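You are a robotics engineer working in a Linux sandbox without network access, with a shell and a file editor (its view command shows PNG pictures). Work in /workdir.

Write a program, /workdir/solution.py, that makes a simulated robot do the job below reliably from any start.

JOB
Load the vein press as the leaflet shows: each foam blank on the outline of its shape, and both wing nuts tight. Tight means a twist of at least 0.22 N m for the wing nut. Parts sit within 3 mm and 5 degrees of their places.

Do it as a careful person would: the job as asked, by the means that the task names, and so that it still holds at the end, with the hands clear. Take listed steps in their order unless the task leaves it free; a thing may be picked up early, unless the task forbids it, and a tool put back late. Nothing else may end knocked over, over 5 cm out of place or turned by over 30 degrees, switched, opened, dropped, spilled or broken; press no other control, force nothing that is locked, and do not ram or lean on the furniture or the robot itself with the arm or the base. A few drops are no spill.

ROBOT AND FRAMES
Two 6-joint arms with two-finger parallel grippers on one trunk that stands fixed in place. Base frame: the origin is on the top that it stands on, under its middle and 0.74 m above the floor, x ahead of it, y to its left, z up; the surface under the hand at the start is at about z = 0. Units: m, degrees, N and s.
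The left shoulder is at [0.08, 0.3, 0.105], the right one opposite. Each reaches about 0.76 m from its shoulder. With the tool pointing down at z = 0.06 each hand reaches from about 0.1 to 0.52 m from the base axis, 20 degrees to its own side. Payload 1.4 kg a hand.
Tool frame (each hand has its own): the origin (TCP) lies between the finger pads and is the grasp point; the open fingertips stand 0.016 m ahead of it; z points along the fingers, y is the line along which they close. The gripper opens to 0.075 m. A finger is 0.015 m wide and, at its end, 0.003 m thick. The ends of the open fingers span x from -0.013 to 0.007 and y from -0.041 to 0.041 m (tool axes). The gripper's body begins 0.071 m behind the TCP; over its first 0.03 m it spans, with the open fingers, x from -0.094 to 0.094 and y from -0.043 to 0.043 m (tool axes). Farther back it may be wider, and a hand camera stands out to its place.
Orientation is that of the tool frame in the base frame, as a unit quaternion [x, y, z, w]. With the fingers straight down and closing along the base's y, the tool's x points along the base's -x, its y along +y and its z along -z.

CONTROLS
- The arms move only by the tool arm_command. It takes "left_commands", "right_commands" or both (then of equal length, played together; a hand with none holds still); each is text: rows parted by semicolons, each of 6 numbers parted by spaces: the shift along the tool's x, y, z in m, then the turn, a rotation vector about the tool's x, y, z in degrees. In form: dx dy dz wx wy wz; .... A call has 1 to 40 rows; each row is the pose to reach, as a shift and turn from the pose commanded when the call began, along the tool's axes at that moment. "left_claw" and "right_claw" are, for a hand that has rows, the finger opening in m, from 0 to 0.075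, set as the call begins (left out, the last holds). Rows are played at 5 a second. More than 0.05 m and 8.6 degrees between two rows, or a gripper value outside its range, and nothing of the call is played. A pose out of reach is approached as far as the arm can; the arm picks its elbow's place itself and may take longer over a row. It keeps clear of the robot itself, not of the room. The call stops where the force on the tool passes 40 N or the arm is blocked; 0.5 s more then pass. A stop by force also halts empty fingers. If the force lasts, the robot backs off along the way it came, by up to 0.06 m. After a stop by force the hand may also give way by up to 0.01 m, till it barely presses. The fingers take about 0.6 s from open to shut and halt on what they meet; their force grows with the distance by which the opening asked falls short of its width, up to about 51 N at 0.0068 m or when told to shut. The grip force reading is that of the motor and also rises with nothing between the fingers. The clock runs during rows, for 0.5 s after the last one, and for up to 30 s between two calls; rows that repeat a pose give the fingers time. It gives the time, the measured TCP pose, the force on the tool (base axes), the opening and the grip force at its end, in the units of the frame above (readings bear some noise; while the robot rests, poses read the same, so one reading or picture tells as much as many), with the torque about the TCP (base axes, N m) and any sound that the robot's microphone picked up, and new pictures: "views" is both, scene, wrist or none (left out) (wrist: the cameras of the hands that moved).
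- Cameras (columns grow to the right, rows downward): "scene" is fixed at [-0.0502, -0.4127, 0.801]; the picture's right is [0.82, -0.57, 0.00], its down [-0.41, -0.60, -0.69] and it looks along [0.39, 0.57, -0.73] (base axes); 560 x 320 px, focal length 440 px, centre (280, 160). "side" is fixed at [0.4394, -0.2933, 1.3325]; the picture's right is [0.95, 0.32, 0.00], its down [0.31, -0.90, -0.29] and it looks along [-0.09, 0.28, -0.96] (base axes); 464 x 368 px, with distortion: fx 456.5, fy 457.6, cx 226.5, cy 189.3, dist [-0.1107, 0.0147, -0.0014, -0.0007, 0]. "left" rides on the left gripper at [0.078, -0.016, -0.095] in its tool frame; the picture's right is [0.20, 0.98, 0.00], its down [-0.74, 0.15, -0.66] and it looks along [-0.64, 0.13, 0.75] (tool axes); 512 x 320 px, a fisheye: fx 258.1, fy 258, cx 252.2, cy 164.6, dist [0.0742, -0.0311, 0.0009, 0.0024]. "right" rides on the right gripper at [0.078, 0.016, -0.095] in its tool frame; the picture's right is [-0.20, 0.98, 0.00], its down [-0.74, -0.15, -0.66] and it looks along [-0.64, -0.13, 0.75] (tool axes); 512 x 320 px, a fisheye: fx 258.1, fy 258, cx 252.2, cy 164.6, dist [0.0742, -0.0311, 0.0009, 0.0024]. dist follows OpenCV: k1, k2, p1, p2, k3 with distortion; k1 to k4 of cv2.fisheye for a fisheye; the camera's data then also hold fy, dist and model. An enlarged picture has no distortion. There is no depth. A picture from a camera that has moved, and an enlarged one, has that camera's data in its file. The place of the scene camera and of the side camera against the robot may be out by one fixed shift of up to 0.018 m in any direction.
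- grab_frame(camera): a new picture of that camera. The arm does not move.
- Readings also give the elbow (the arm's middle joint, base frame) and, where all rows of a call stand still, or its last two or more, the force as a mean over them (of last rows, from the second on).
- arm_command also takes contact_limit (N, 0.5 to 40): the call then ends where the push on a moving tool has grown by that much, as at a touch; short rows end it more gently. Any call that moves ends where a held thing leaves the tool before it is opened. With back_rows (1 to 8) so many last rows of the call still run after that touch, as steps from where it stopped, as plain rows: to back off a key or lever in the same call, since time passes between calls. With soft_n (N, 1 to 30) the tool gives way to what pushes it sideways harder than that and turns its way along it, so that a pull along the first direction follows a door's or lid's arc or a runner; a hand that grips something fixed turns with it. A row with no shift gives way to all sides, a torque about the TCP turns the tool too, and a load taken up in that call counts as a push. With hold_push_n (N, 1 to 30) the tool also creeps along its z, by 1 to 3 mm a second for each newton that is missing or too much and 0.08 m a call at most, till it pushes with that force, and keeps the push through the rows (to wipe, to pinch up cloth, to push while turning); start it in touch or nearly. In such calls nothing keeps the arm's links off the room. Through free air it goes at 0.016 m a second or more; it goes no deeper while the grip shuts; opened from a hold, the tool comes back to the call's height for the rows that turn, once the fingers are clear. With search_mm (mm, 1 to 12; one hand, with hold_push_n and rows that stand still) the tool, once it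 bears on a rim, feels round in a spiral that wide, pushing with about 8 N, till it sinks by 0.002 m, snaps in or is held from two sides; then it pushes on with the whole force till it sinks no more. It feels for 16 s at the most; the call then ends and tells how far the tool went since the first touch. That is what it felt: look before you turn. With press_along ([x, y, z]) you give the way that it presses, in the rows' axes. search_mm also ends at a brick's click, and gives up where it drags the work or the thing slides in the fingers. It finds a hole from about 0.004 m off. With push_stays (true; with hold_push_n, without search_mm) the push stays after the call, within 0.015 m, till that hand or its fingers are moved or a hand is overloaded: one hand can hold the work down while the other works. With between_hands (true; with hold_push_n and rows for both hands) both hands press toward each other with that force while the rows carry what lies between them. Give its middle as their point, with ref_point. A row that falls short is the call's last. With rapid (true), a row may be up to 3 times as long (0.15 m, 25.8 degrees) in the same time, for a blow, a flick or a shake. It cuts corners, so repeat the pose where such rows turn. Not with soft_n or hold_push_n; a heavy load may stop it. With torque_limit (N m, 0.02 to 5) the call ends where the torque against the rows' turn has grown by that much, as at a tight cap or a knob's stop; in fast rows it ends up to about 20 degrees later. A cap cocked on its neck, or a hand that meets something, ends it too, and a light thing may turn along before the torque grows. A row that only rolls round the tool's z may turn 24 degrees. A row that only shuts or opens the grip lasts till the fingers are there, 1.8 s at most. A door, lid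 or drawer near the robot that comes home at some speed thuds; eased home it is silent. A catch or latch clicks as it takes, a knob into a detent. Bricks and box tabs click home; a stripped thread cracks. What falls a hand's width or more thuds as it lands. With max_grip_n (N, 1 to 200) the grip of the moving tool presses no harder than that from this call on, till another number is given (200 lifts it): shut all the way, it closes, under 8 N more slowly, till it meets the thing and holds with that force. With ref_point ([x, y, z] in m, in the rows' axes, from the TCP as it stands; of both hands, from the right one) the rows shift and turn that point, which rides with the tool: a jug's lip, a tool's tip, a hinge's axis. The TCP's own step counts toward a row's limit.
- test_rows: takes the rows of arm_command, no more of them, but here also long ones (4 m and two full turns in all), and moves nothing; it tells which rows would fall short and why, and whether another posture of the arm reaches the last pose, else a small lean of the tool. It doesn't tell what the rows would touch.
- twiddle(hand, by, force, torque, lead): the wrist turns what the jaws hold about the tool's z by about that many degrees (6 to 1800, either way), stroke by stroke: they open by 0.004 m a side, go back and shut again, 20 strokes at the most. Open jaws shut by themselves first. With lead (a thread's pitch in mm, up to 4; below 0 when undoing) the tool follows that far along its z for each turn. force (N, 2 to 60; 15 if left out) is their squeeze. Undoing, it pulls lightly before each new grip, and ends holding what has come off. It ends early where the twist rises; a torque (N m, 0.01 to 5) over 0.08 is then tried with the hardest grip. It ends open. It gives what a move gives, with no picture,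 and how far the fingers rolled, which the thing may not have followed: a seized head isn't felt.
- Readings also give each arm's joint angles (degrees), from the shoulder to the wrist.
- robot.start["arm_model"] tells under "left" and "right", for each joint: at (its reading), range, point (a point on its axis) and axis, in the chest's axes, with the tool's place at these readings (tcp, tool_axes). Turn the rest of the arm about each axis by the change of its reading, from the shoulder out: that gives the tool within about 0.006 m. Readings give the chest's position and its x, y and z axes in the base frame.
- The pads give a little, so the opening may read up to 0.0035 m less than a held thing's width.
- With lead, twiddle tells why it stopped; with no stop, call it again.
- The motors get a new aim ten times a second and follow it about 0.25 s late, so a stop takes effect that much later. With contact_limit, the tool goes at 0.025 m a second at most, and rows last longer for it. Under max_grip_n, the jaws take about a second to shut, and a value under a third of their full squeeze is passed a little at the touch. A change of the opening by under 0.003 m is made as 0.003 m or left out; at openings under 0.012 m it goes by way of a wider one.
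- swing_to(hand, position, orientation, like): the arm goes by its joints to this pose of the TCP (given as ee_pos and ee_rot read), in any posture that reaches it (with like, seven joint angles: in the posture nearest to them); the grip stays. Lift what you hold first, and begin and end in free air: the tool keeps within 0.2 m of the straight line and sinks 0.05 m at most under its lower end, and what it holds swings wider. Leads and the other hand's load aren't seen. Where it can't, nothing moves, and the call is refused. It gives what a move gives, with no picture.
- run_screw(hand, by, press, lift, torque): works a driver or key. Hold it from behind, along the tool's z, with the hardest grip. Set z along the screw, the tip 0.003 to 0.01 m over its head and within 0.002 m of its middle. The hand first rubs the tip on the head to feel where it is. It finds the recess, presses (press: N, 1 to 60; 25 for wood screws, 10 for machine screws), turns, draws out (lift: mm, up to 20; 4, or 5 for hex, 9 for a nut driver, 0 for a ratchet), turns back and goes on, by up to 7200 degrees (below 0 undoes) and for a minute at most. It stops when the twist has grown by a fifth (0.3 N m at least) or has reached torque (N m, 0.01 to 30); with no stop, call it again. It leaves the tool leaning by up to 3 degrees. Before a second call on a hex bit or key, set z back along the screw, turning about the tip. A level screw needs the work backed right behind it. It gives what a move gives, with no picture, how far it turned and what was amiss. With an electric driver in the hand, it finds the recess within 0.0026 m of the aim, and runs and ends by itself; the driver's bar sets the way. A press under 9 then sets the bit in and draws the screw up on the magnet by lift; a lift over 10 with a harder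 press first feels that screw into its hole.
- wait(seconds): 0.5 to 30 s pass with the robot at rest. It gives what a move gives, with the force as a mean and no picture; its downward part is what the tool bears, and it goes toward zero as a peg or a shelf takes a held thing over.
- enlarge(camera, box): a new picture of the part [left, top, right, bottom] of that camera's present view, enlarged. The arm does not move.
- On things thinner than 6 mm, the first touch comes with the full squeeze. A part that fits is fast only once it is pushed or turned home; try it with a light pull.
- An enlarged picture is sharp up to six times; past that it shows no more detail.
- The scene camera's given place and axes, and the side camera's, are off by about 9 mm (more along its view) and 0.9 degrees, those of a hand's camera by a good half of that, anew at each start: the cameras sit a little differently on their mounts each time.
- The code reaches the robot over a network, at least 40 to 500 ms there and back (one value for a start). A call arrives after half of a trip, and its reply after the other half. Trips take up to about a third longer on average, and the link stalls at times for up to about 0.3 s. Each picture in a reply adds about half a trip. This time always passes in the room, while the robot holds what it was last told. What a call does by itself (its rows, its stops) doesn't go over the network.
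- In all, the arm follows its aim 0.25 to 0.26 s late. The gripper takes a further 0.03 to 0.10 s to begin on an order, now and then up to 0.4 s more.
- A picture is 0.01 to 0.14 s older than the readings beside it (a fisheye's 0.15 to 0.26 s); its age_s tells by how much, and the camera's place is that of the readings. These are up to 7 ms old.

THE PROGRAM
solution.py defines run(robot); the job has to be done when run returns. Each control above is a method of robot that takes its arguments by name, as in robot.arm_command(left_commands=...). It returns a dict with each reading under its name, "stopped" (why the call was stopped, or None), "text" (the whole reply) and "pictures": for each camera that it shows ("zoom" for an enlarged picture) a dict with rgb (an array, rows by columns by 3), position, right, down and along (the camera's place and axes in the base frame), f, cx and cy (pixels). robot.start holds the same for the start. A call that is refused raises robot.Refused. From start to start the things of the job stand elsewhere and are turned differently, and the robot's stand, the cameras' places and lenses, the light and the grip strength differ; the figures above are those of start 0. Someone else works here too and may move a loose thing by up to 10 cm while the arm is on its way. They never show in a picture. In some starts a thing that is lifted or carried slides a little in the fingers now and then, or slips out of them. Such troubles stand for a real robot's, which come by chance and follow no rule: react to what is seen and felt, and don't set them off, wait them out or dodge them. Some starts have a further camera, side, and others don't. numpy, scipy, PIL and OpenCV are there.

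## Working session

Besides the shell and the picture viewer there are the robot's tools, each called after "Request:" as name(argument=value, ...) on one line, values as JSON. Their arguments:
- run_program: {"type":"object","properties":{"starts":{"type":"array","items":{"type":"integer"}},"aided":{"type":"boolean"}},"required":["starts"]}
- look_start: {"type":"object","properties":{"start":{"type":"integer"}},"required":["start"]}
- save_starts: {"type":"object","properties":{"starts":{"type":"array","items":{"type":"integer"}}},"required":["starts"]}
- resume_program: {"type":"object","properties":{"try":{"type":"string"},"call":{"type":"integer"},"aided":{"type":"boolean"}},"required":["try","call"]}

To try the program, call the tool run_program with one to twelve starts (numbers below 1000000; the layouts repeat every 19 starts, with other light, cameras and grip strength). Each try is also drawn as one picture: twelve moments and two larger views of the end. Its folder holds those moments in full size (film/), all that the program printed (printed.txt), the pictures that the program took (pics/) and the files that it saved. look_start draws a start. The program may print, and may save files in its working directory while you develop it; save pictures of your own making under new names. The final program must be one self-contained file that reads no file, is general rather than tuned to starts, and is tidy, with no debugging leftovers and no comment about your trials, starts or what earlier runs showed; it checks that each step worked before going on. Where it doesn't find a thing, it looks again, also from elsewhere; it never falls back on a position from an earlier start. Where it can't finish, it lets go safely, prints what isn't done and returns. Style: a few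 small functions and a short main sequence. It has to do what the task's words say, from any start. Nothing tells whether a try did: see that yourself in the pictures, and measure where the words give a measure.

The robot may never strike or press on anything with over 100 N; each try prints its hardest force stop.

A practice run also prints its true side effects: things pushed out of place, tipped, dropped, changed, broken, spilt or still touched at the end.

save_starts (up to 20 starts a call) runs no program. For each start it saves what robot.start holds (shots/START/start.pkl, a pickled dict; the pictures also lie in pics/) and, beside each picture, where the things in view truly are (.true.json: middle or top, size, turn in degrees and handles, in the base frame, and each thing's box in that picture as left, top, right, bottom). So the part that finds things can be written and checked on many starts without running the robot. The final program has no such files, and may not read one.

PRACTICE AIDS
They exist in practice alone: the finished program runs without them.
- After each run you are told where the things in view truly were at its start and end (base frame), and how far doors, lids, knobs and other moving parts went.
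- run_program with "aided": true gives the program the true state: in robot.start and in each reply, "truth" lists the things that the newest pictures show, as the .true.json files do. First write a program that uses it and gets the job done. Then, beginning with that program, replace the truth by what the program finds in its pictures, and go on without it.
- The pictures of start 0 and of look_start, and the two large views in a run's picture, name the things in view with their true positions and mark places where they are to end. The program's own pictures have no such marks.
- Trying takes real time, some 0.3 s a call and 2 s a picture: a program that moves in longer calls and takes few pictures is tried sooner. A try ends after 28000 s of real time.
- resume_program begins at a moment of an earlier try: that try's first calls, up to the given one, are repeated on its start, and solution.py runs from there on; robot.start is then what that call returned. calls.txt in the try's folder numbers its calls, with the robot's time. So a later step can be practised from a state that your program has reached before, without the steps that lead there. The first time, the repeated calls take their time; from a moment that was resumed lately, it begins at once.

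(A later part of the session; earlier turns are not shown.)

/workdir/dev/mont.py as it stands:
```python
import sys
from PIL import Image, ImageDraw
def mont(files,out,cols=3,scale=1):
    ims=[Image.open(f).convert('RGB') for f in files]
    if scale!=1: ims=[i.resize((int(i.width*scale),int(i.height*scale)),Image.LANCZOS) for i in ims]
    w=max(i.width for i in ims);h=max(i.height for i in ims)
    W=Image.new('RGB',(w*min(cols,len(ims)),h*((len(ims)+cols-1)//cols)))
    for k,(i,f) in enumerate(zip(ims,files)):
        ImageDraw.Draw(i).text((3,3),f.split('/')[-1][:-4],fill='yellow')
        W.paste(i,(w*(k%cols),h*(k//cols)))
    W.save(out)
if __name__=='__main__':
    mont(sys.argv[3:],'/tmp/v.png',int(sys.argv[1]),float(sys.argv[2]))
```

```bash
cd /workdir; cat src/i_hold.py src/j_job.py dev/harness.py
```

```text
# ---------------------------------------------------------------- how to take a part, and where to

Hold = namedtuple("Hold", "cost arm tool width rest")
Goal = namedtuple("Goal", "anchor local")

PAD = np.array([1.5, 0, 12]) * MM
SLAB_GRIP = (0, 15, -15, 30, -30), (3,), (0,), (0, -10, 10, -20, 20, -30, -40)
BLANK_GRIP = (-2.5, 0), (0, 12, -12, 24, -24), (0, -10, 10, -20, 20, -30)
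GRIPS = {  # the width, then choices of the place along the part, the fingertips' height, the hand's turn and its lean
    MOULD: (56, *SLAB_GRIP), PALE_MOULD: (56, *SLAB_GRIP), BAR: (32, *SLAB_GRIP),
    LEAF: (44, (-7,), *BLANK_GRIP), PETAL: (48, (14,), *BLANK_GRIP),
    WASHER: (22, (0,), (2,), range(0, 180, 20), (0, -15, 15, -30)),
    NUT: (17, (0,), (4,), (0,), (0, -15, 15, -30))}


def pinch(lean):
    """The tool with its pads on the origin, leaning by that many degrees, the camera's side up."""
    return DOWN @ turn("y", lean * DEG) @ shift(*-PAD)


def opening_for(width):
    return min(width + 16 * MM, 0.075)


def by_cost(holds):
    return sorted(holds, key=lambda hold: hold.cost - 0.2 * hold.arm.chain.side)


def upright_holds(scene, part):
    width, *choices = GRIPS[part.shape]
    holds = []
    for x, height, yaw, lean, flip in itertools.product(*choices, (0, 180)):
        tips = carry(pinch(lean), FINGERS[0].corners)[:, 2].min()
        tool = shift(x * MM, 0, height * MM - tips) @ turn("z", (yaw + flip) * DEG) @ pinch(lean)
        cost = abs(lean) / 10 + abs(x - choices[0][0]) / 15 + height - choices[1][0] + abs(yaw) / 10 * (part.shape in BLANKS)
        holds += [Hold(cost, arm, tool, width * MM, shift(z=max(0, -height * MM))) for arm in scene.arms]
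    return by_cost(holds)


def wing_holds(scene, leans):
    """Holds on the wing tips of a lying nut, each with the pose, as upright as may be, in which it can set it down."""
    holds = []
    for yaw, roll, lean, depth in itertools.product((90, -90), (0, 8, -8), leans, (0, 1, 2)):
        tool = shift(z=19 * MM) @ turn("z", (yaw + roll) * DEG) @ shift(x=-math.copysign(depth * MM, lean)) @ pinch(lean)
        tilt = lean - np.clip(lean, -46, 32)
        rest = pinch(lean - tilt) @ inv(tool)
        rest = shift(*-rest[:2, 3], -carry(rest, NUT.corners)[:, 2].min()) @ rest
        holds += [Hold(abs(roll) / 4 + abs(tilt) / 6 + abs(depth - 1), arm, tool, 43 * MM, rest) for arm in scene.arms]
    return by_cost(holds)


def carrying_holds(scene):
    """Holds that move a lying nut and leave it level: on both ends of its hub, or from above on its wing tips."""
    ends = [Hold(abs(lean) / 15, arm, shift(z=9 * MM) @ turn("x", face * DEG) @ turn("z", yaw * DEG) @ shift(x=-1.8 * MM)
                 @ pinch(lean), 18 * MM, None) for arm, face, yaw, lean in
            itertools.product(scene.arms, (90, -90), (0, 180), (0, 15, -15, -30))]
    return [hold._replace(rest=LYING @ turn("z", math.pi * (hold.tool[1, 2] > 0)))
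            for hold in by_cost(ends) + wing_holds(scene, (90, -90, 75, -75))]


def headroom(scene, goal):
    """How far above its place the part has to start: over the posts, or a little way up."""
    if goal.anchor is scene.board:
        return HOVER
    return POST_TOP - (inv(scene.base.T) @ goal.anchor.T @ goal.local)[2, 3] + 20 * MM


def can(scene, part, T, hold, rise=HOVER):
    """Whether the hand can have the part at T in this hold, and above it."""
    tool, shapes = T @ hold.tool, hand(opening_for(hold.width))
    if any(hold.arm.joints_for(shift(z=z) @ tool, 4 * DEG) is None for z in (0, rise)):
        return False
    below, around = [(shape, at) for shape, at in ground(scene) if shape is not part.shape or norm(at - part.T) > 0], clutter(scene, part)
    return (clear(shapes[:2] + hand(hold.width)[:2], tool, below, -0.7 * MM) and clear(shapes[:2], tool, around, 2.5 * MM)
            and clear(shapes[2:], tool, below + around + [(part.shape, T)], 6 * MM))


def can_end(scene, part, goal, hold):
    return can(scene, part, goal.anchor.T @ goal.local @ hold.rest, hold, headroom(scene, goal))


def free_places(scene, part):
    """Bare places on the board, the roomiest and nearest to the robot's middle first."""
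    ahead, others, places = scene.ahead(), clutter(scene, part) + ground(scene)[2:], []
    for x, y in itertools.product(np.arange(-0.27, -0.03, 0.02), np.arange(-0.29, 0.3, 0.02)):
        point = carry(ahead, [(x, y, BOARD_TOP + 4 * MM)])
        room = min(shape.distance(carry(inv(T), point))[0] for shape, T in others)
        if room > 0.03:
            places.append((norm(point[0, :2] - [0.26, 0]) - 2 * min(room, 0.06), point[0]))
    for _, point in sorted(places, key=lambda place: place[0]):
        for yaw in range(0, 360, 30):
            T = shift(*point[:2], BOARD_TOP) @ turn("z", yaw * DEG)
            if scene.on_board(carry(T, part.shape.corners), -8 * MM).all() and clear([(part.shape, UPRIGHT)], T, others, 12 * MM):
                yield T


def relay(scene, part, firsts, lasts, rest):
    """One of the first holds, and a bare place to go to with it where the part, at rest, allows one of the last."""
    for place in free_places(scene, part) if firsts and lasts else ():
        first = next((hold for hold in firsts[:20] if can(scene, part, place @ hold.rest, hold)), None)
        if first and any(can(scene, part, settled(place @ first.rest, rest), hold) for hold in lasts[:60]):
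            return first, Goal(scene.board, inv(scene.board.T) @ place @ first.rest)
    return None


def settled(T, rest):
    """The pose T of a part on the board once it has come to rest."""
    return T if rest is LYING else shift(*T[:2, 3], BOARD_TOP) @ turn("z", math.atan2(T[1, 0], T[0, 0]))


def plan(scene, part, goals):
    """A hold on the part and where to take it: to one of the goals, or to a place where it can be taken better."""
    here = lambda holds: [hold for hold in holds if can(scene, part, part.T, hold)]
    holds = upright_holds(scene, part)
    lasts = [hold for hold in holds if any(can_end(scene, part, goal, hold) for goal in goals)]
    if part.T[2, 2] < 0.7:
        righting = wing_holds(scene, (48, 54, 60, -60, -66, -72))
        firsts = here(righting)
        way = (relay(scene, part, firsts, lasts, UPRIGHT) or relay(scene, part, firsts, holds, UPRIGHT) or
               relay(scene, part, here(carrying_holds(scene)), righting, LYING))
    else:
        way = next(((hold, goal) for hold in here(lasts) for goal in goals if can_end(scene, part, goal, hold)),
                   None) or relay(scene, part, here(holds), lasts, UPRIGHT)
    if way is None:
        raise Trouble("no way to take the " + part.name)
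    return way


# ---------------------------------------------------------------- taking and placing

def lose(part, why):
    part.last, part.local, part.parent = carry(part.T, part.shape.middle), None, None
    raise Trouble("the %s %s" % (part.name, why))


def check_held(scene, part, wide=True):
    """Measures how the part sits in the fingers."""
    arm = part.parent
    if arm.opening < 8 * MM:
        lose(part, "is not in the hand")
    part.loosen(1.5, 1.5)
    if not look(scene, arm, part, wide):
        raise Trouble("the %s has slipped" % part.name)


def pick(scene, part, hold):
    arm = hold.arm
    above = lambda rise: shift(z=rise) @ part.T @ hold.tool
    travel(scene, arm, above(HOVER), opening_for(hold.width))
    scene.lay(part, part.T)
    if not look(scene, arm, part):
        lose(part, "is not where it was")
    if norm(twist_of(inv(arm.T) @ above(HOVER))[:3]) > 15 * DEG or not can(scene, part, part.T, hold):
        raise Trouble("the %s needs another hold" % part.name)
    arm.settle(above(20 * MM), 3 * MM)
    if not look(scene, arm, part, False):
        lose(part, "is not where it was")
    arm.settle(above(0), 1 * MM, shake=0.8)
    arm.grip(0.0, 4 if part.shape in BLANKS else 200)
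    say("gripped", arm.opening, arm.reply[arm.hand + "_grasp_force"], twist_of(inv(above(0)) @ arm.T) / UNITS)
    part.put(part.T, 2, 2, arm)
    arm.slide(shift(z=HOVER) @ arm.T, shake=0)
    check_held(scene, part)


def let_go(scene, part, goal, rise):
    arm = part.parent
    arm.grip(opening_for(arm.opening))
    if goal.anchor is scene.board:
        scene.lay(part, part.T)
        part.put(part.T, (0.5, 0.5, 5), (4, 4, 0.5))
    elif part.shape in BLANKS:
        part.put(goal.anchor.T @ goal.local, (0.3, 0.3, 4), (3, 3, 0.3), scene.base)
    else:
        part.put(goal.anchor.T @ goal.local, 0.3, (0.4, 0.4, 1), scene.base)
    arm.slide(shift(z=rise) @ arm.T, 15 * MM, shake=0)


def sight(scene, part, goal, wide=True):
    """Measures the held part and what it is to go on, from one place."""
    goal.anchor.loosen((0, 0, 0.2), (0.3, 0.3, 0))
    if goal.anchor is not scene.board and not look(scene, part.parent, goal.anchor, wide):
        raise Trouble("the %s is not where it was" % goal.anchor.name)
    check_held(scene, part, False)


def target(part, goal, rise=0.0):
    """The tool's pose that holds the part so far above its goal, or the fingertips if they reach lower."""
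    place = goal.anchor.T @ goal.local
    tool = place @ inv(part.local)
    tips = min(carry(tool @ at, shape.corners)[:, 2].min() for shape, at in hand(part.parent.opening)[:2])
    return shift(z=rise + max(0, carry(place, part.shape.corners)[:, 2].min() - tips)) @ tool


def approach(scene, part, goal, rise):
    """Brings the part over its goal; a slab goes to one side, where it leaves the posts in view."""
    arm, over = part.parent, target(part, goal, rise)
    asides = (0.05, -0.08) if goal.anchor is scene.base and part.shape in SLABS else ()
    start = next((T for T in (over @ shift(y=y * arm.chain.side) for y in asides) if arm.joints_for(T) is not None
                  and clear(hand(arm.opening) + load(scene, arm), T, obstacles(scene), 8 * MM)), over)
    travel(scene, arm, start)
    arm.settle(start, 3 * MM)
    sight(scene, part, goal)


def set_down(scene, part, goal):
    arm, rise = part.parent, headroom(scene, goal)
    approach(scene, part, goal, rise)
    arm.settle(target(part, goal, 10 * MM), 1 * MM)
    sight(scene, part, goal, False)
    arm.settle(target(part, goal, 2 * MM), 0.7 * MM, shake=0.8)
    report(scene, part, goal)
    arm.slide(target(part, goal), shake=0.5)
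    report(scene, part, goal)
    let_go(scene, part, goal, rise)


def thread(scene, part, goal):
    """Lowers the part over the posts, a little at a time."""
    arm, rise = part.parent, headroom(scene, goal)
    approach(scene, part, goal, rise)
    if part.shape not in SLABS:
        arm.settle(target(part, goal, rise - 8 * MM), 1 * MM)
        sight(scene, part, goal, False)
    arm.settle(target(part, goal, rise - 14 * MM), 0.5 * MM)
    report(scene, part, goal)
    for height in [*np.arange(rise - 28 * MM, 4 * MM, -14 * MM), -1 * MM]:
        arm.slide(target(part, goal, height), shake=0.7)
        say("down", round(height * 1e3), twist_of(inv(target(part, goal, height)) @ arm.T) / UNITS, arm.reply[arm.hand + "_ft_force"])
        if arm.T[2, 3] - target(part, goal, max(height, 0))[2, 3] > 4 * MM:
            arm.slide(target(part, goal, rise), shake=0)
            raise Trouble("the %s does not go down" % part.name)
    report(scene, part, goal)
    let_go(scene, part, goal, rise)


def put(scene, part, goal):
    arm = part.parent
    (thread if goal.anchor is scene.base else set_down)(scene, part, goal)
    look(scene, arm, part)
    if part.shape in BLANKS:
        look(scene, arm, goal.anchor, False)
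        say("placed", twist_of(inv(goal.anchor.T @ goal.local) @ part.T) / UNITS)


def bring(scene, part, goals):
    """Gets the part to one of the goals, taking it anew as often as that needs."""
    goal = None
    for _ in range(8):
        try:
            if part.local is None:
                find(scene, part, part.last)
            if part.parent not in scene.arms:
                hold, goal = plan(scene, part, goals)
                say("plan", part.name, hold.arm.hand, hold.cost, twist_of(hold.tool) / UNITS, goal.anchor.name)
                pick(scene, part, hold)
            put(scene, part, goal)
            if goal.anchor is not scene.board:
                return
        except Trouble as trouble:
            say("TROUBLE", trouble)
            dump(scene, "trouble%d" % scene.arms[0].robot.n)
    raise Trouble("the %s could not be placed" % part.name)


def on_posts(scene, height, x=0, yaws=(0,)):
    return [Goal(scene.base, shift(x * MM, 0, height * MM) @ turn("z", yaw * DEG)) for yaw in yaws]
"""Dev harness: loads src, records calls, saves overlays, compares with the truth."""
import glob,pickle,time,os,traceback,sys
for _f in sorted(glob.glob('/workdir/src/[a-z]_*.py')): exec(compile(open(_f).read(),_f,'exec'))
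np.set_printoptions(precision=1,suppress=True,linewidth=170)
from PIL import Image
LOG=open('log.txt','w',buffering=1)
def say(*a): print(*a,file=LOG)
class Rec:
    def __init__(s,robot): s.r=robot;s.start=robot.start;s.Refused=robot.Refused;s.n=0;s.truth={};s.t=0;s.log=[];s.note(robot.start)
    def note(s,o):
        s.t=o.get('t',s.t)
        if o.get('truth'): s.fresh=o['truth']
    def __getattr__(s,n):
        if n.startswith('__'): raise AttributeError(n)
        def f(**kw):
            o=getattr(s.r,n)(**kw); s.n+=1; s.note(o)
            if o.get('stopped') or n in('twiddle',): say('  #',s.n,n,o.get('stopped'),o['text'][:300].replace('\n',' | ') if n=='twiddle' else '')
            for k in o:
                if 'sound' in k or 'heard' in k: say('  #',s.n,k,o[k])
            return o
        return f
def overlay(pic,items,scale=1,gamma=1):
    im=cv2.resize((255*(pic.rgb/255)**gamma).astype(np.uint8),None,fx=scale,fy=scale,interpolation=cv2.INTER_CUBIC)
    for shape,T,others in items:
        e,o=visible_edges(pic,shape,T,others)
        if len(e):
            for (x,y),k in zip((pic.project(carry(T,e[:,0]))+.5)*scale-.5,o): cv2.circle(im,(int(x*8),int(y*8)),6,(0,255,255) if k else (255,0,255),-1,cv2.LINE_AA,3)
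    return im
def Ttruth(t,part):
    T=turn('z',t['yaw']*DEG); T[:3,3]=t['centre']; return T@shift(*-part.shape.middle)
UNITS=np.r_[[DEG]*3,[MM]*3]
FRAME=[np.eye(4)]
def truth_of(R,p):
    c=carry(inv(FRAME[0])@p.T,p.shape.middle)
    ts=[t for t in getattr(R,'fresh',[]) if p.name.split()[-1 if p.name in('press base','board') else 0] in t['name'] and 'leaflet' not in t['name'] and 'yaw' in t]
    return min(ts,key=lambda t:norm(t['centre']-c)) if ts else None
def err(R,p):
    t=truth_of(R,p)
    if t is None: return None
    if p.shape is BASE and abs((math.degrees(math.atan2(p.T[1,0],p.T[0,0]))-t['yaw']+180)%360-180)<10: FRAME[0]=p.T@inv(Ttruth(t,p))
    T=inv(FRAME[0])@p.T
    d=(carry(T,p.shape.middle+([.001,-.002,0] if p.shape is LEAF else np.zeros(3)))-t['centre'])*1e3
    m=360 if p.shape in KEYED+BLANKS else 180
    return np.r_[d,(math.degrees(math.atan2(T[1,0],T[0,0]))-t['yaw']+m/2)%m-m/2]
def report(scene,part,goal):
    """true place of the held part against the base, and the believed one"""
    R=scene.arms[0].robot; arm=part.parent
    if not hasattr(R,'fresh'): return
    R.grab_frame(camera=arm.hand)
    tb,tp=truth_of(R,scene.base),truth_of(R,part)
    rel=inv(scene.base.T)@part.T
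    bel=np.r_[carry(rel,part.shape.middle+([.001,-.002,0] if part.shape is LEAF else np.zeros(3)))*1e3,math.degrees(math.atan2(rel[1,0],rel[0,0])),math.degrees(math.acos(min(1,rel[2,2])))]
    tr=None if not(tb and tp) else np.r_[carry(inv(Ttruth(tb,scene.base)),tp['centre'])*1e3,(tp['yaw']-tb['yaw']+180)%360-180,tp['tilt']]
    say('   #%d REPORT'%R.n,part.name,'believed',bel,'true',tr)
_track=Scene.track
def track(self,arm,picture,thing,guess=None,enough=.6):
    before=inv(arm.camera.T)@thing.T
    q=_track(self,arm,picture,thing,guess,enough)
    if q is not None and thing.name!='finger' and getattr(self,'verbose',True):
        R=arm.robot; d=twist_of(inv(before)@inv(arm.camera.T)@thing.T)
        if picture.bend is None or q<.6 or norm(d[3:])>.004:
            say('   #%d %s %s %s q%.2f moved'%(R.n,arm.hand[0],'wide' if picture.bend is not None else 'zoom',thing.name,q),np.r_[d[:3]/DEG,d[3:]/MM],'err',err(R,thing))
    if getattr(self,'verbose',True) and thing.name!='finger':
        os.makedirs('ov',exist_ok=True)
        Image.fromarray(overlay(picture,[(p.shape,inv(arm.camera.T)@p.T,self.hiders(arm,p)) for p in (self.known() if picture.bend is None else [thing])])).save('ov/%04d.jpg'%arm.robot.n,quality=92)
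    return q
Scene.track=track
def dump(scene,name):
    R=scene.arms[0].robot
    for a in scene.arms: a.robot=None
    shapes={id(v):k for k,v in globals().items() if isinstance(v,Shape)}; shapes.update({id(f):('FINGERS',i) for i,f in enumerate(FINGERS)})
    shapes.update({id(globals()[k]):k for k in 'TAN SLATE TEAL CREAM BLUE SILVER GREEN RED BLACK GOLD'.split()})
    class P(pickle.Pickler):
        def persistent_id(s,o): return shapes.get(id(o))
    with open('%s.pkl'%name,'wb') as f: P(f).dump((R.n,scene))
    for a in scene.arms: a.robot=R
    say('== checkpoint',name,'call',R.n,'t',R.t)
def restore(R,path):
    class U(pickle.Unpickler):
        def persistent_load(s,k): return FINGERS[k[1]] if isinstance(k,tuple) else globals()[k]
    R.n,scene=U(open(path,'rb')).load()
    for a in scene.arms: a.robot=R
    return scene
def stock(scene):
    R=scene.arms[0].robot
    say('offsets',[a.errors[:6]/DEG for a in scene.arms])
    for p in [scene.board]+scene.parts: say('  ',p.name,None if p.local is None else (np.round(p.T[:3,3]*1e3),round(math.degrees(math.atan2(p.T[1,0],p.T[0,0]))),round(float(p.keyed),1),err(R,p)))
```

View /workdir/start0/pics/000_scene.png

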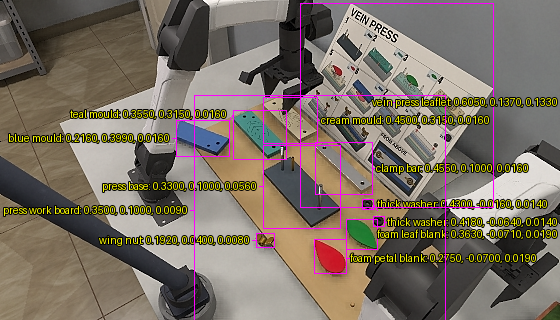

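```bash
cd /workdir; ls runs/016_start19 | head -40; cat runs/016_start19/log.txt | cut -c1-200 | sed -n 1,140p
```

```text
bar.pkl
blue.pkl
calls.txt
cream.pkl
film
film.png
leaf.pkl
log.txt
ov
petal.pkl
pics
printed.txt
solution.py
trouble107.pkl
trouble157.pkl
trouble197.pkl
trouble318.pkl
washer-70.pkl
washer70.pkl
plan leaf blank left 2.2 [ 17.8 169.1  -1.6  -7.6   0.1  14.5] teal mould
   #70 l zoom leaf blank q1.00 moved [ 0.   0.   0.1 -0.1  0.   0.4] err [-0.6  2.6 -0.5  0.5]
   #72 l zoom leaf blank q0.99 moved [ 0.  -0.1  0.2 -0.5  1.5  0.4] err [ 0.3  2.9 -0.5  0.6]
gripped 0.0447 5.8 [-0.4 -0.2 -0.  -1.8  1.1 -1.9]
   #80 l zoom leaf blank q1.00 moved [ 0.3 -0.2 -0.1 -0.   0.1  0.2] err [-0.6  3.1 -0.5  0.4]
   #84 l zoom teal mould q1.00 moved [0.  0.  0.  0.6 0.1 0.3] err [ 0.4  2.9 -0.1  0.7]
   #85 l zoom teal mould q1.00 moved [ 0.  -0.4  0.1  0.1  0.1  0.4] err [ 0.4  3.  -0.1  0.8]
   #86 l zoom leaf blank q0.98 moved [ 0.1 -0.1 -0.  -0.   0.   0.1] err [1.3 4.1 0.8 0.3]
   #90 l zoom teal mould q0.96 moved [-0.  -0.1 -0.   1.   0.5  0.3] err [ 0.5  2.7 -0.1  0.8]
   #91 l zoom teal mould q1.00 moved [-0.2  0.2 -0.1 -0.  -0.1 -0.3] err [ 0.7  2.5 -0.1  0.8]
   #92 l zoom leaf blank q0.95 moved [-0.  -0.3  0.  -0.   0.  -0. ] err [0.7 3.6 1.1 0.6]
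   #95 REPORT leaf blank believed [ 1.4 -2.2 32.6  0.6  0.3] true [ 2. -2. 32.  0.  0.]
   #97 REPORT leaf blank believed [ 0.1 -1.4 32.4  0.1  0.3] true [ 1. -2. 32.  0.  0.]
   #101 l zoom leaf blank q0.95 moved [ 0.1 -0.1 -0.1 -0.7  0.1  0.8] err [ 0.   5.5 -0.4  0.7]
   #102 l zoom teal mould q1.00 moved [-0.3  0.3  0.1 -2.8 -1.  -1.5] err [ 0.6  3.  -1.6  0.7]
   #103 l zoom teal mould q1.00 moved [-0.  -0.1 -0.1  0.3 -0.1 -0. ] err [ 0.6  2.9 -1.6  0.7]
placed [ 0.1 -0.4 -0.1 -0.6  0.2  2. ]
== checkpoint leaf call 103 t 233.4
plan cream mould left 0.0 [  0.  180.    0.    1.5   0.   19. ] press base
   #105 l wide cream mould q1.00 moved [ -0.3  -0.8 179.5  -1.7  -0.1  -3.8] err [ 0.2  7.5 -0.1  0.7]
   #106 l zoom cream mould q1.00 moved [0.1 0.1 0.  0.2 0.  0.2] err [-0.3  7.1 -0.1  0.7]
   #107 l zoom cream mould q1.00 moved [ 0.1  0.3 -0.   0.5  0.   0.1] err [-0.8  5.8 -0.1  0.7]
TROUBLE the cream mould needs another hold
== checkpoint trouble107 call 107 t 244.0
plan cream mould left 0.0 [  0.  180.    0.    1.5   0.   19. ] press base
   #110 l zoom cream mould q1.00 moved [ 0.   0.1 -0.  -0.1  0.   0.2] err [-0.5  6.3 -0.1  0.3]
   #111 l zoom cream mould q1.00 moved [-0.  -0.   0.1  0.   0.1  0. ] err [-0.3  6.3 -0.1  0.4]
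   #113 l zoom cream mould q1.00 moved [-0.1  0.1  0.2 -1.6 -0.4 -0.2] err [-0.4  7.1 -0.1  0.5]
   #114 l zoom cream mould q1.00 moved [-0.1 -0.1 -0.   0.  -0.   0. ] err [-0.2  7.2 -0.   0.5]
gripped 0.0554 50.5 [ 0.2 -0.1  0.1 -0.8 -0.3 -0.2]
   #122 l zoom cream mould q1.00 moved [-0.1 -0.   0.  -0.2  0.   0.1] err [-1.5  6.9  0.6  0.3]
   #123 l zoom cream mould q0.97 moved [ 0.1 -0.1  0.   0.   0.   0.1] err [-1.5  6.8  0.6  0.4]
   #126 l wide press base q0.38 moved [-0. -0. -0.  0.  0.  0.] err [0. 0. 0. 0.]
   #127 l zoom press base q0.67 moved [ 0.1 -0.3  0.2 -0.   0.8  0.6] err [-0.  0.  0.  0.]
   #128 l zoom press base q1.00 moved [ 0.  -0.1 -0.1  0.1 -0.6  0.9] err [0. 0. 0. 0.]
   #129 l zoom cream mould q1.00 moved [ 0.3  0.   0.  -0.   0.2 -0.1] err [ 0.3  0.2 -0.3 -0.1]
   #130 l zoom cream mould q0.97 moved [-0.3 -0.  -0.1  0.  -0.1  0.1] err [ 0.2  0.2 -0.2 -0.2]
   #135 REPORT cream mould believed [  0.3   0.1 108.    0.2   0. ] true [  0.   0. 109.   0.   0.]
down 55 [ 0.2  0.1 -0.   0.6  0.3  0.5] [0.0, 0.0, -2.2]
down 41 [-0.1  0.  -0.   0.3  0.3  0.3] [-0.5, 0.6, -1.3]
down 27 [-0.2 -0.1  0.1  0.7 -0.1 -0.6] [1.8, -0.8, 0.0]
down 13 [-0.2 -0.2  0.3  0.4 -0.  -1.4] [0.4, 1.1, -1.7]
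down -1 [-0.3 -0.1 -0.1 -0.3 -0.2 -1.9] [0.5, -1.2, -0.7]
   #141 REPORT cream mould believed [ 0.3 -0.2 38.9  0.1  0.3] true [-1.  0. 40.  0.  1.]
   #145 l zoom cream mould q1.00 moved [-0.  -0.2  0.   0.   0.  -0.3] err [-0.3 -0.7 -0.2  0. ]
   #146 l zoom cream mould q1.00 moved [-0.1 -0.   0.   0.   0.   0.1] err [-0.2 -0.7 -0.1  0. ]
== checkpoint cream call 146 t 328.1
plan petal blank left 1.0 [  0.  170.    0.   13.4   0.   14.5] cream mould
   #149 l zoom petal blank q0.98 moved [-0.  -0.2  0.  -0.2  0.   0.5] err [-2.5 -1.8 -1.4 -0.1]
   #151 l zoom petal blank q1.00 moved [ 0.  -0.3  0.1  0.2  0.9  1. ] err [-2.3 -1.3 -1.4 -0.1]
gripped 0.0423 3.6 [ 0.   0.   0.1 -0.   0.4  0.6]
   #156 l wide petal blank q0.54 moved [-0.  0.  0.  0.  0. -0.] err [-3.1 -1.8 -0.3 -1.2]
   #157 l zoom petal blank q0.57 moved [-0.  0.  0.  0.  0. -0.] err [-3.1 -1.8 -0.3 -1.2]
TROUBLE the petal blank has slipped
== checkpoint trouble157 call 157 t 352.2
   #161 l zoom cream mould q1.00 moved [-0.   0.   0.1 -0.3  0.1 -0.1] err [-0.1 -0.6 -0.5  0.1]
   #162 l zoom petal blank q0.65 moved [ -2.9  -8.3  -1.    7.1   2.  -10.7] err [  2.1  -8.  -11.   -1.9]
   #164 l zoom cream mould q1.00 moved [ 0.1 -0.1  0.1 -0.1  0.8  0. ] err [ 0.1 -0.6 -0.6  0.1]
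   #165 l zoom cream mould q1.00 moved [-0.2 -0.1 -0.   0.  -0.1  0.2] err [ 0.2 -0.6 -0.5  0.1]
   #166 l zoom petal blank q0.73 moved [-0.9 -2.4 -0.6  0.6  0.6 -2. ] err [  3.8  -6.  -13.9  -2.7]
   #171 REPORT petal blank believed [-0.8 -1.  46.5 -0.1  0.4] true [-5. -3. 58.  2.  8.]
   #173 REPORT petal blank believed [-0.2  0.7 46.1  0.2  0.4] true [-4. -3. 58.  2.  8.]
   #176 l wide petal blank q0.98 moved [-0.2  0.1  1.6 -4.  -3.3 -0.7] err [-0.4 -0.3 -1.1 -0.4]
   #177 l zoom petal blank q0.99 moved [ 0.1 -0.2  0.  -0.4  0.1  1. ] err [-0.5  0.1 -1.  -0.3]
   #178 l zoom cream mould q1.00 moved [-0.   0.  -0.1  0.  -0.5  0. ] err [ 0.2 -0.6 -0.6  0.1]
   #179 l zoom cream mould q1.00 moved [-0.   0.  -0.   0.  -0.  -0.1] err [ 0.1 -0.6 -0.7  0.1]
placed [ 0.1 -0.1  1.7 -3.8 -2.3  0.2]
== checkpoint petal call 179 t 390.5
plan blue mould left 1.0 [  0.  180.    0.   16.5   0.   19. ] press base
   #182 l zoom blue mould q1.00 moved [ 0.2 -0.6 -0.3 -1.2 -0.2  0.7] err [-0.4  4.6  0.8  0.4]
   #184 l zoom blue mould q1.00 moved [-0.1 -0.1 -0.1 -1.   0.  -0.1] err [-0.1  3.6  0.8  0.3]
   #185 l zoom blue mould q1.00 moved [-0.1 -0.5 -0.1  0.3 -0.1  0.4] err [-0.3  2.3  0.8  0.3]
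gripped 0.0554 51.3 [ 0.   0.   0.1 -0.2  0.4 -0.3]
   #190 l zoom blue mould q1.00 moved [-0.1 -0.  -0.  -0.3  0.   0.1] err [-0.1  2.1  1.8  0.4]
   #191 l zoom blue mould q0.99 moved [ 0.1 -0.1  0.   0.1  0.   0. ] err [-0.2  2.1  1.9  0.4]
   #195 l wide press base q0.47 moved [-0. -0.  0.  0.  0. -0.] err [ 0. -0.  0.  0.]
   #196 l zoom press base q0.59 moved [-0. -0.  0.  0.  0. -0.] err [ 0. -0.  0.  0.]
   #197 l zoom press base q0.51 moved [-0. -0.  0.  0.  0. -0.] err [ 0. -0.  0.  0.]
TROUBLE the press base is not where it was
== checkpoint trouble197 call 197 t 431.7
   #200 l wide press base q0.41 moved [-0. -0.  0.  0.  0.  0.] err [ 0. -0.  0.  0.]
   #201 l zoom press base q0.61 moved [-0.1  0.   0.   0.  -0.7 -0.3] err [0. 0. 0. 0.]
   #202 l zoom press base q0.41 moved [-0.  0.  0.  0.  0. -0.] err [0. 0. 0. 0.]
   #203 l zoom blue mould q1.00 moved [-0.4 -2.7 -0.   0.3  0.  -2.2] err [-0.4 -0.4  0.5  0. ]
   #204 l zoom blue mould q1.00 moved [ 0.2 -0.1 -0.   0.  -0.   0. ] err [-0.4 -0.4  0.5 -0. ]
   #206 REPORT blue mould believed [  0.2  -0.4 106.8   0.1   0.2] true [  1.   0. 107.   0.   0.]
down 38 [-0.1  0.2  0.1  0.2  0.7  0.8] [1.3, -0.6, -0.8]
down 24 [0.1 0.2 0.2 0.1 0.2 1.5] [-0.7, -0.8, -1.0]
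down 10 [ 0.1  0.2 -0.1  0.  -0.5 -0.5] [-1.4, 1.6, -2.1]
down -1 [-0.2 -0.1  0.2 -0.3  0.2 -1.1] [-0.7, -0.4, -0.9]
   #211 REPORT blue mould believed [ 0.4  0.3 55.  -0.2  0.3] true [ 1.  1. 55.  0.  1.]
   #215 l zoom blue mould q1.00 moved [ 0.1  0.3  0.1 -0.  -0.1  0.4] err [-1.   0.9 -0.2 -0.1]
   #216 l zoom blue mould q1.00 moved [-0.2 -0.   0.  -0.  -0.   0.1] err [-0.9  0.9 -0.1 -0.1]
== checkpoint blue call 216 t 466.4
plan clamp bar left 0.0 [  0.  180.    0.    1.5   0.   19. ] press base
   #218 l wide clamp bar q1.00 moved [-0.6  0.2  0.3 -0.4 -0.5 -4.4] err [ 1.3 -1.6 -0.1  0.1]
   #219 l zoom clamp bar q0.99 moved [-0.  -1.2 -0.2 -2.5 -0.   0.4] err [ 1.   4.8 -0.1  0.1]
   #220 l zoom clamp bar q0.84 moved [-0.2 -0.2  0.1  0.1  0.   0.4] err [ 1.9  5.7 -0.   0.3]
   #222 l zoom clamp bar q0.98 moved [-0.  -0.  -0.   1.3 -0.6  0. ] err [ 1.8  5.2 -0.   0.3]
   #223 l zoom clamp bar q0.92 moved [-0.  -0.   0.1  0.   0.1  0.1] err [ 1.9  5.1 -0.   0.3]
gripped 0.0316 51.3 [ 0.1  0.3  0.   1.3 -0.4 -0.2]
   #231 l zoom clamp bar q0.94 moved [-0.8  0.1  0.  -0.5 -0.2  0.4] err [ 0.7  3.6 -0.8  0.1]
   #232 l zoom clamp bar q1.00 moved [ 1.1 -0.2 -0.   0.   0.2 -0.1] err [ 0.8  4.6 -0.9  0.1]
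   #237 l zoom press base q0.95 moved [ 0.1 -0.1  0.1  0.3  0.2  0.6] err [-0.  0.  0.  0.]
   #238 l zoom press base q0.87 moved [-0.  -0.  -0.   0.  -0.1  0.1] err [ 0.  0. -0.  0.]
   #239 l zoom clamp bar q1.00 moved [-0.2  0.5  0.1 -0.2  0.1 -0.6] err [ 0.4 -0.2 -1.1  0.4]
   #240 l zoom clamp bar q0.86 moved [ 0.5 -0.6 -0.2  0.1 -0.1  0.5] err [ 0.3 -0.3 -0.5  0.3]
   #245 REPORT clamp bar believed [ -1.3   0.5 106.3   0.1   0.1] true [ -1.   0. 108.   0.   1.]
down 24 [ 0.1  0.1  0.   0.2  0.2 -0.2] [-1.7, 0.6, -2.3]
down 10 [-0.1 -0.   0.4 -0.4  0.3 -0.4] [-1.2, 1.1, -2.5]
down -1 [-0.1  0.1  0.1 -0.5 -0.1 -1.2] [0.0, -0.4, -2.9]
   #249 REPORT clamp bar believed [ 0.5 -0.1 69.2 -0.1  0.1] true [ 0. -1. 71.  0.  1.]
   #253 l zoom clamp bar q1.00 moved [-0.3 -1.  -0.2 -1.1  0.1 -0.7] err [ 0.7  1.6 -1.6 -0. ]
   #254 l zoom clamp bar q0.86 moved [ 0.2 -0.2 -0.   0.1  0.   0.5] err [ 0.6  1.5 -1.6 -0. ]
== checkpoint bar call 254 t 542.4
plan washer left 1.5 [-28.7 162.7   3.8  -1.6  -0.6  19.3] press base
   #256 l wide washer q0.93 moved [ 0.3  0.3  2.2 -0.9  3.9 -2.9] err [  1.9  -1.2  -1.  -39.7]
   #257 l zoom washer q0.99 moved [-0.1 -0.2  2.8 -0.7 -0.3  1.1] err [  1.3  -0.9  -0.9 -36.8]
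   #259 l zoom washer q0.84 moved [-0.  -0.1 -0.7 -1.5 -1.3  0.7] err [  0.6  -1.2  -0.9 -37.4]
gripped 0.0203 51.0 [ 0.1 -0.2 -0.3 -0.5 -0.3 -0.2]
   #266 l zoom washer q0.95 moved [ 0.  -0.4 -0.  -0.9 -0.4  0.9] err [  1.2   0.4  -1.8 -37.5]
   #270 l zoom press base q0.78 moved [-0.1 -0.1 -0.1  0.6  0.5 -0.9] err [ 0. -0.  0.  0.]
   #271 l zoom press base q0.84 moved [-0.1 -0.1  0.   0.  -0.1  0.4] err [0. 0. 0. 0.]
   #272 l zoom washer q1.00 moved [-0.  -0.1 -0.  -0.2 -0.1  0.2] err [  0.2  -1.3   0.3 -37.2]
   #274 l zoom press base q0.77 moved [ 0.  -0.   0.1  0.4  0.1 -0.1] err [-0.  0.  0.  0.]
   #275 l zoom press base q0.89 moved [ 0.  -0.  -0.1  0.  -0.1 -0. ] err [ 0.  0. -0.  0.]
   #276 l zoom washer q0.97 moved [-0.1  0.  -0.  -0.  -0.   0. ] err [  0.8  -0.9  -0.2 -37. ]
   #281 REPORT washer believed [-70.1  -0.3 105.    0.2   0.1] true [ -71.   -1.  105. -143.    2.]
down 10 [-0.2 -0.2  0.1 -1.1  1.1 -0.5] [0.4, -0.9, 0.5]
down -1 [-0.3 -0.3  0.2 -1.6  0.4 -0.6] [0.4, 0.1, -0.6]
   #284 REPORT washer believed [-68.9   1.   80.6  -0.1   0.4] true [ -70.    0.   81. -143.    2.]
   #288 l zoom washer q0.80 moved [-0.   0.1  0.1 -0.7 -0.3  0.5] err [  0.   -0.1   0.3 -37. ]
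== checkpoint washer-70 call 288 t 613.1
plan washer left 1.5 [-173.3  -30.5  -22.8   -4.3   -1.6   18.5] press base
   #290 l wide washer q1.00 moved [ 0.  -0.   1.7 -4.   1.9  0.2] err [ -1.4  -2.6  -1.2 -27.2]
   #291 l zoom washer q0.92 moved [-0.3 -0.   0.5  0.4  0.3  1.6] err [ -1.   -1.6  -1.2 -26.8]
   #293 l zoom washer q0.88 moved [-0.2 -0.  -0.6  1.7  0.9  0.9] err [ -0.1  -0.7  -1.2 -27.4]
gripped 0.0206 51.1 [-0.2  0.2  0.2  0.1  1.1 -0. ]
   #300 l zoom washer q1.00 moved [-0.1 -1.1  0.2  0.4  0.2  1.1] err [ -1.1  -2.1  -1.7 -27.4]
   #304 l zoom press base q0.73 moved [-0.2  0.2  0.1 -0.5 -0.1 -0.4] err [0. 0. 0. 0.]
```

View /workdir/runs/016_start19/film.png

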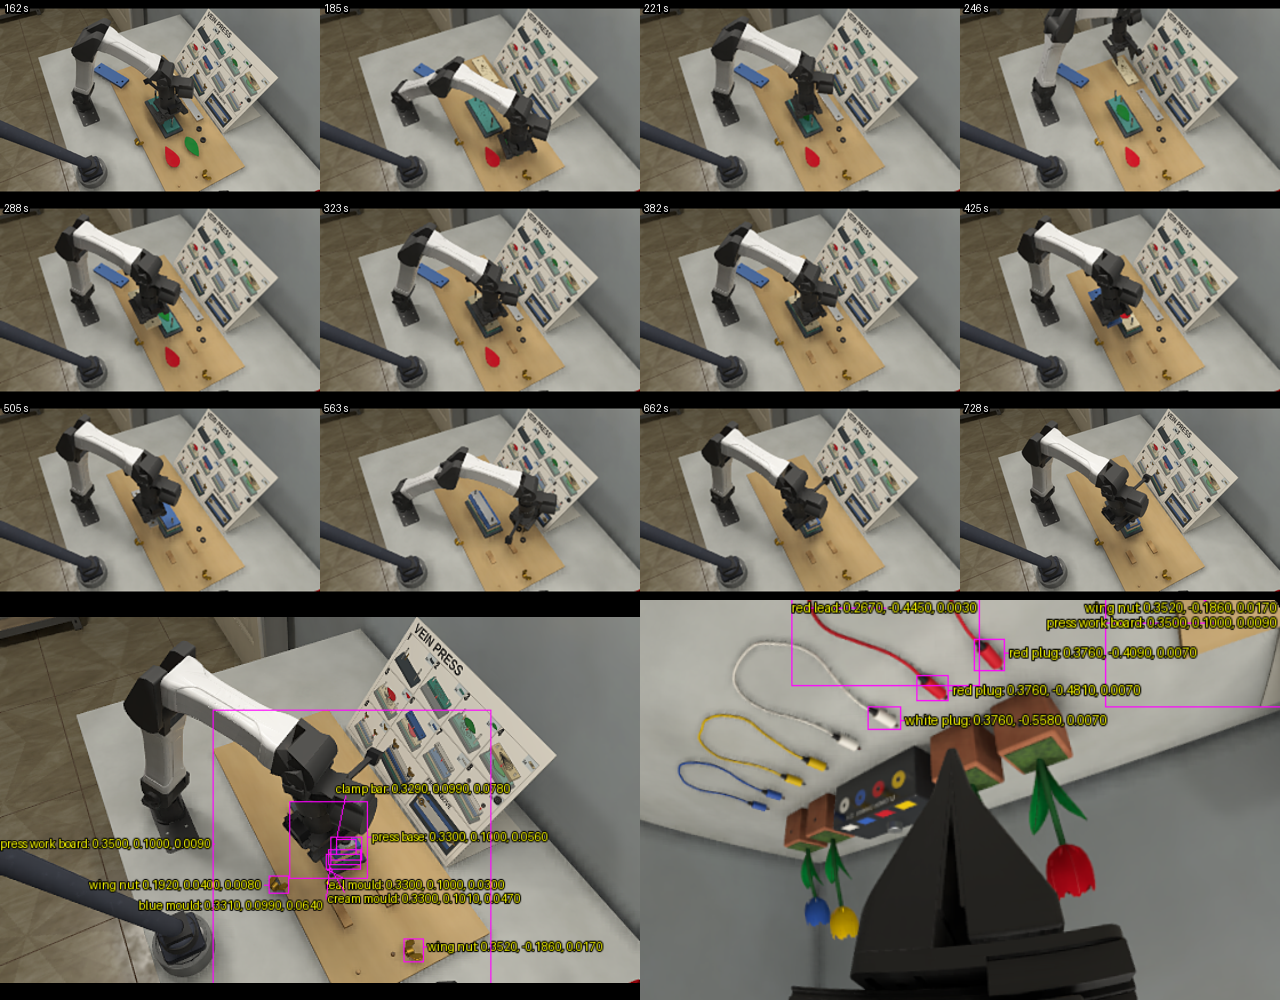

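```bash
cd /workdir; tail -30 runs/016_start19/log.txt | cut -c1-200; tail -5 runs/016_start19/calls.txt; cd runs/016_start19/ov; python3 /workdir/dev/mont.py 3 0.8 0149.jpg 0151.jpg 0156.jpg 0157.jpg 0162.jpg 0166.jpg
```

```text
   #288 l zoom washer q0.80 moved [-0.   0.1  0.1 -0.7 -0.3  0.5] err [  0.   -0.1   0.3 -37. ]
== checkpoint washer-70 call 288 t 613.1
plan washer left 1.5 [-173.3  -30.5  -22.8   -4.3   -1.6   18.5] press base
   #290 l wide washer q1.00 moved [ 0.  -0.   1.7 -4.   1.9  0.2] err [ -1.4  -2.6  -1.2 -27.2]
   #291 l zoom washer q0.92 moved [-0.3 -0.   0.5  0.4  0.3  1.6] err [ -1.   -1.6  -1.2 -26.8]
   #293 l zoom washer q0.88 moved [-0.2 -0.  -0.6  1.7  0.9  0.9] err [ -0.1  -0.7  -1.2 -27.4]
gripped 0.0206 51.1 [-0.2  0.2  0.2  0.1  1.1 -0. ]
   #300 l zoom washer q1.00 moved [-0.1 -1.1  0.2  0.4  0.2  1.1] err [ -1.1  -2.1  -1.7 -27.4]
   #304 l zoom press base q0.73 moved [-0.2  0.2  0.1 -0.5 -0.1 -0.4] err [0. 0. 0. 0.]
   #305 l zoom press base q0.97 moved [-0.2  0.1 -0.2  0.4 -0.2  0.7] err [-0.  0.  0.  0.]
   #306 l zoom washer q0.99 moved [ 0.2 -0.3  0.   0.1  0.   0.3] err [ -0.2   0.3  -2.  -27. ]
   #309 l zoom press base q0.79 moved [-0.1  0.1  0.  -0.8  0.4 -0.3] err [0. 0. 0. 0.]
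   #310 l zoom press base q0.96 moved [ 0.  -0.1  0.1  0.2  0.2  0.2] err [0. 0. 0. 0.]
   #311 l zoom washer q1.00 moved [-0. -0.  0. -0. -0.  0.] err [ -0.8  -0.2  -1.9 -28. ]
   #316 REPORT washer believed [ 68.9   0.4 104.2  80.    0.2] true [ 69.   1. 105. -72.   4.]
down 10 [-0.4  0.4  0.1  1.1  0.2 -4.5] [-1.7, 2.9, -0.5]
TROUBLE the washer does not go down
== checkpoint trouble318 call 318 t 677.6
   #322 l zoom press base q0.79 moved [-0.1  0.   0.1 -0.3 -0.1 -0.1] err [0. 0. 0. 0.]
   #323 l zoom press base q0.97 moved [-0.1 -0.1 -0.2  0.2 -0.3  0.4] err [-0.  0. -0.  0.]
   #324 l zoom washer q1.00 moved [-0.2 -0.   0.  -0.  -0.  -0. ] err [ -1.4  -0.2  -2.  -28.3]
   #329 l zoom press base q0.73 moved [-0.1  0.1  0.1  0.3 -0.8 -0.4] err [0. 0. 0. 0.]
   #330 l zoom press base q0.96 moved [-0.  -0.  -0.2  0.5 -0.2  0.7] err [ 0.  0. -0.  0.]
   #331 l zoom washer q0.97 moved [ 0.1  0.1 -0.9  0.   0.   0. ] err [ -0.9  -0.8  -1.4 -28.7]
   #336 REPORT washer believed [ 69.9   0.3 106.6  80.1   0.2] true [ 70.   0. 108. -71.   4.]
down 10 [-0.2  0.   0.  -0.4  0.5 -1. ] [-0.2, 1.3, 0.0]
down -1 [-0.3 -0.2  0.  -0.   0.3 -1.9] [0.1, 0.2, -0.6]
   #339 REPORT washer believed [70.4 -0.4 81.4 79.9  0.4] true [ 70.   0.  83. -71.   4.]
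   #343 l zoom washer q1.00 moved [-0.   0.  -0.   0.  -0.1  0.3] err [ -0.8   0.   -0.1 -29. ]
== checkpoint washer70 call 343 t 726.6
339 722.4 s grab_frame
340 725.1 s arm_command
341 726.6 s arm_command
342 727.0 s grab_frame
343 727.6 s enlarge
```

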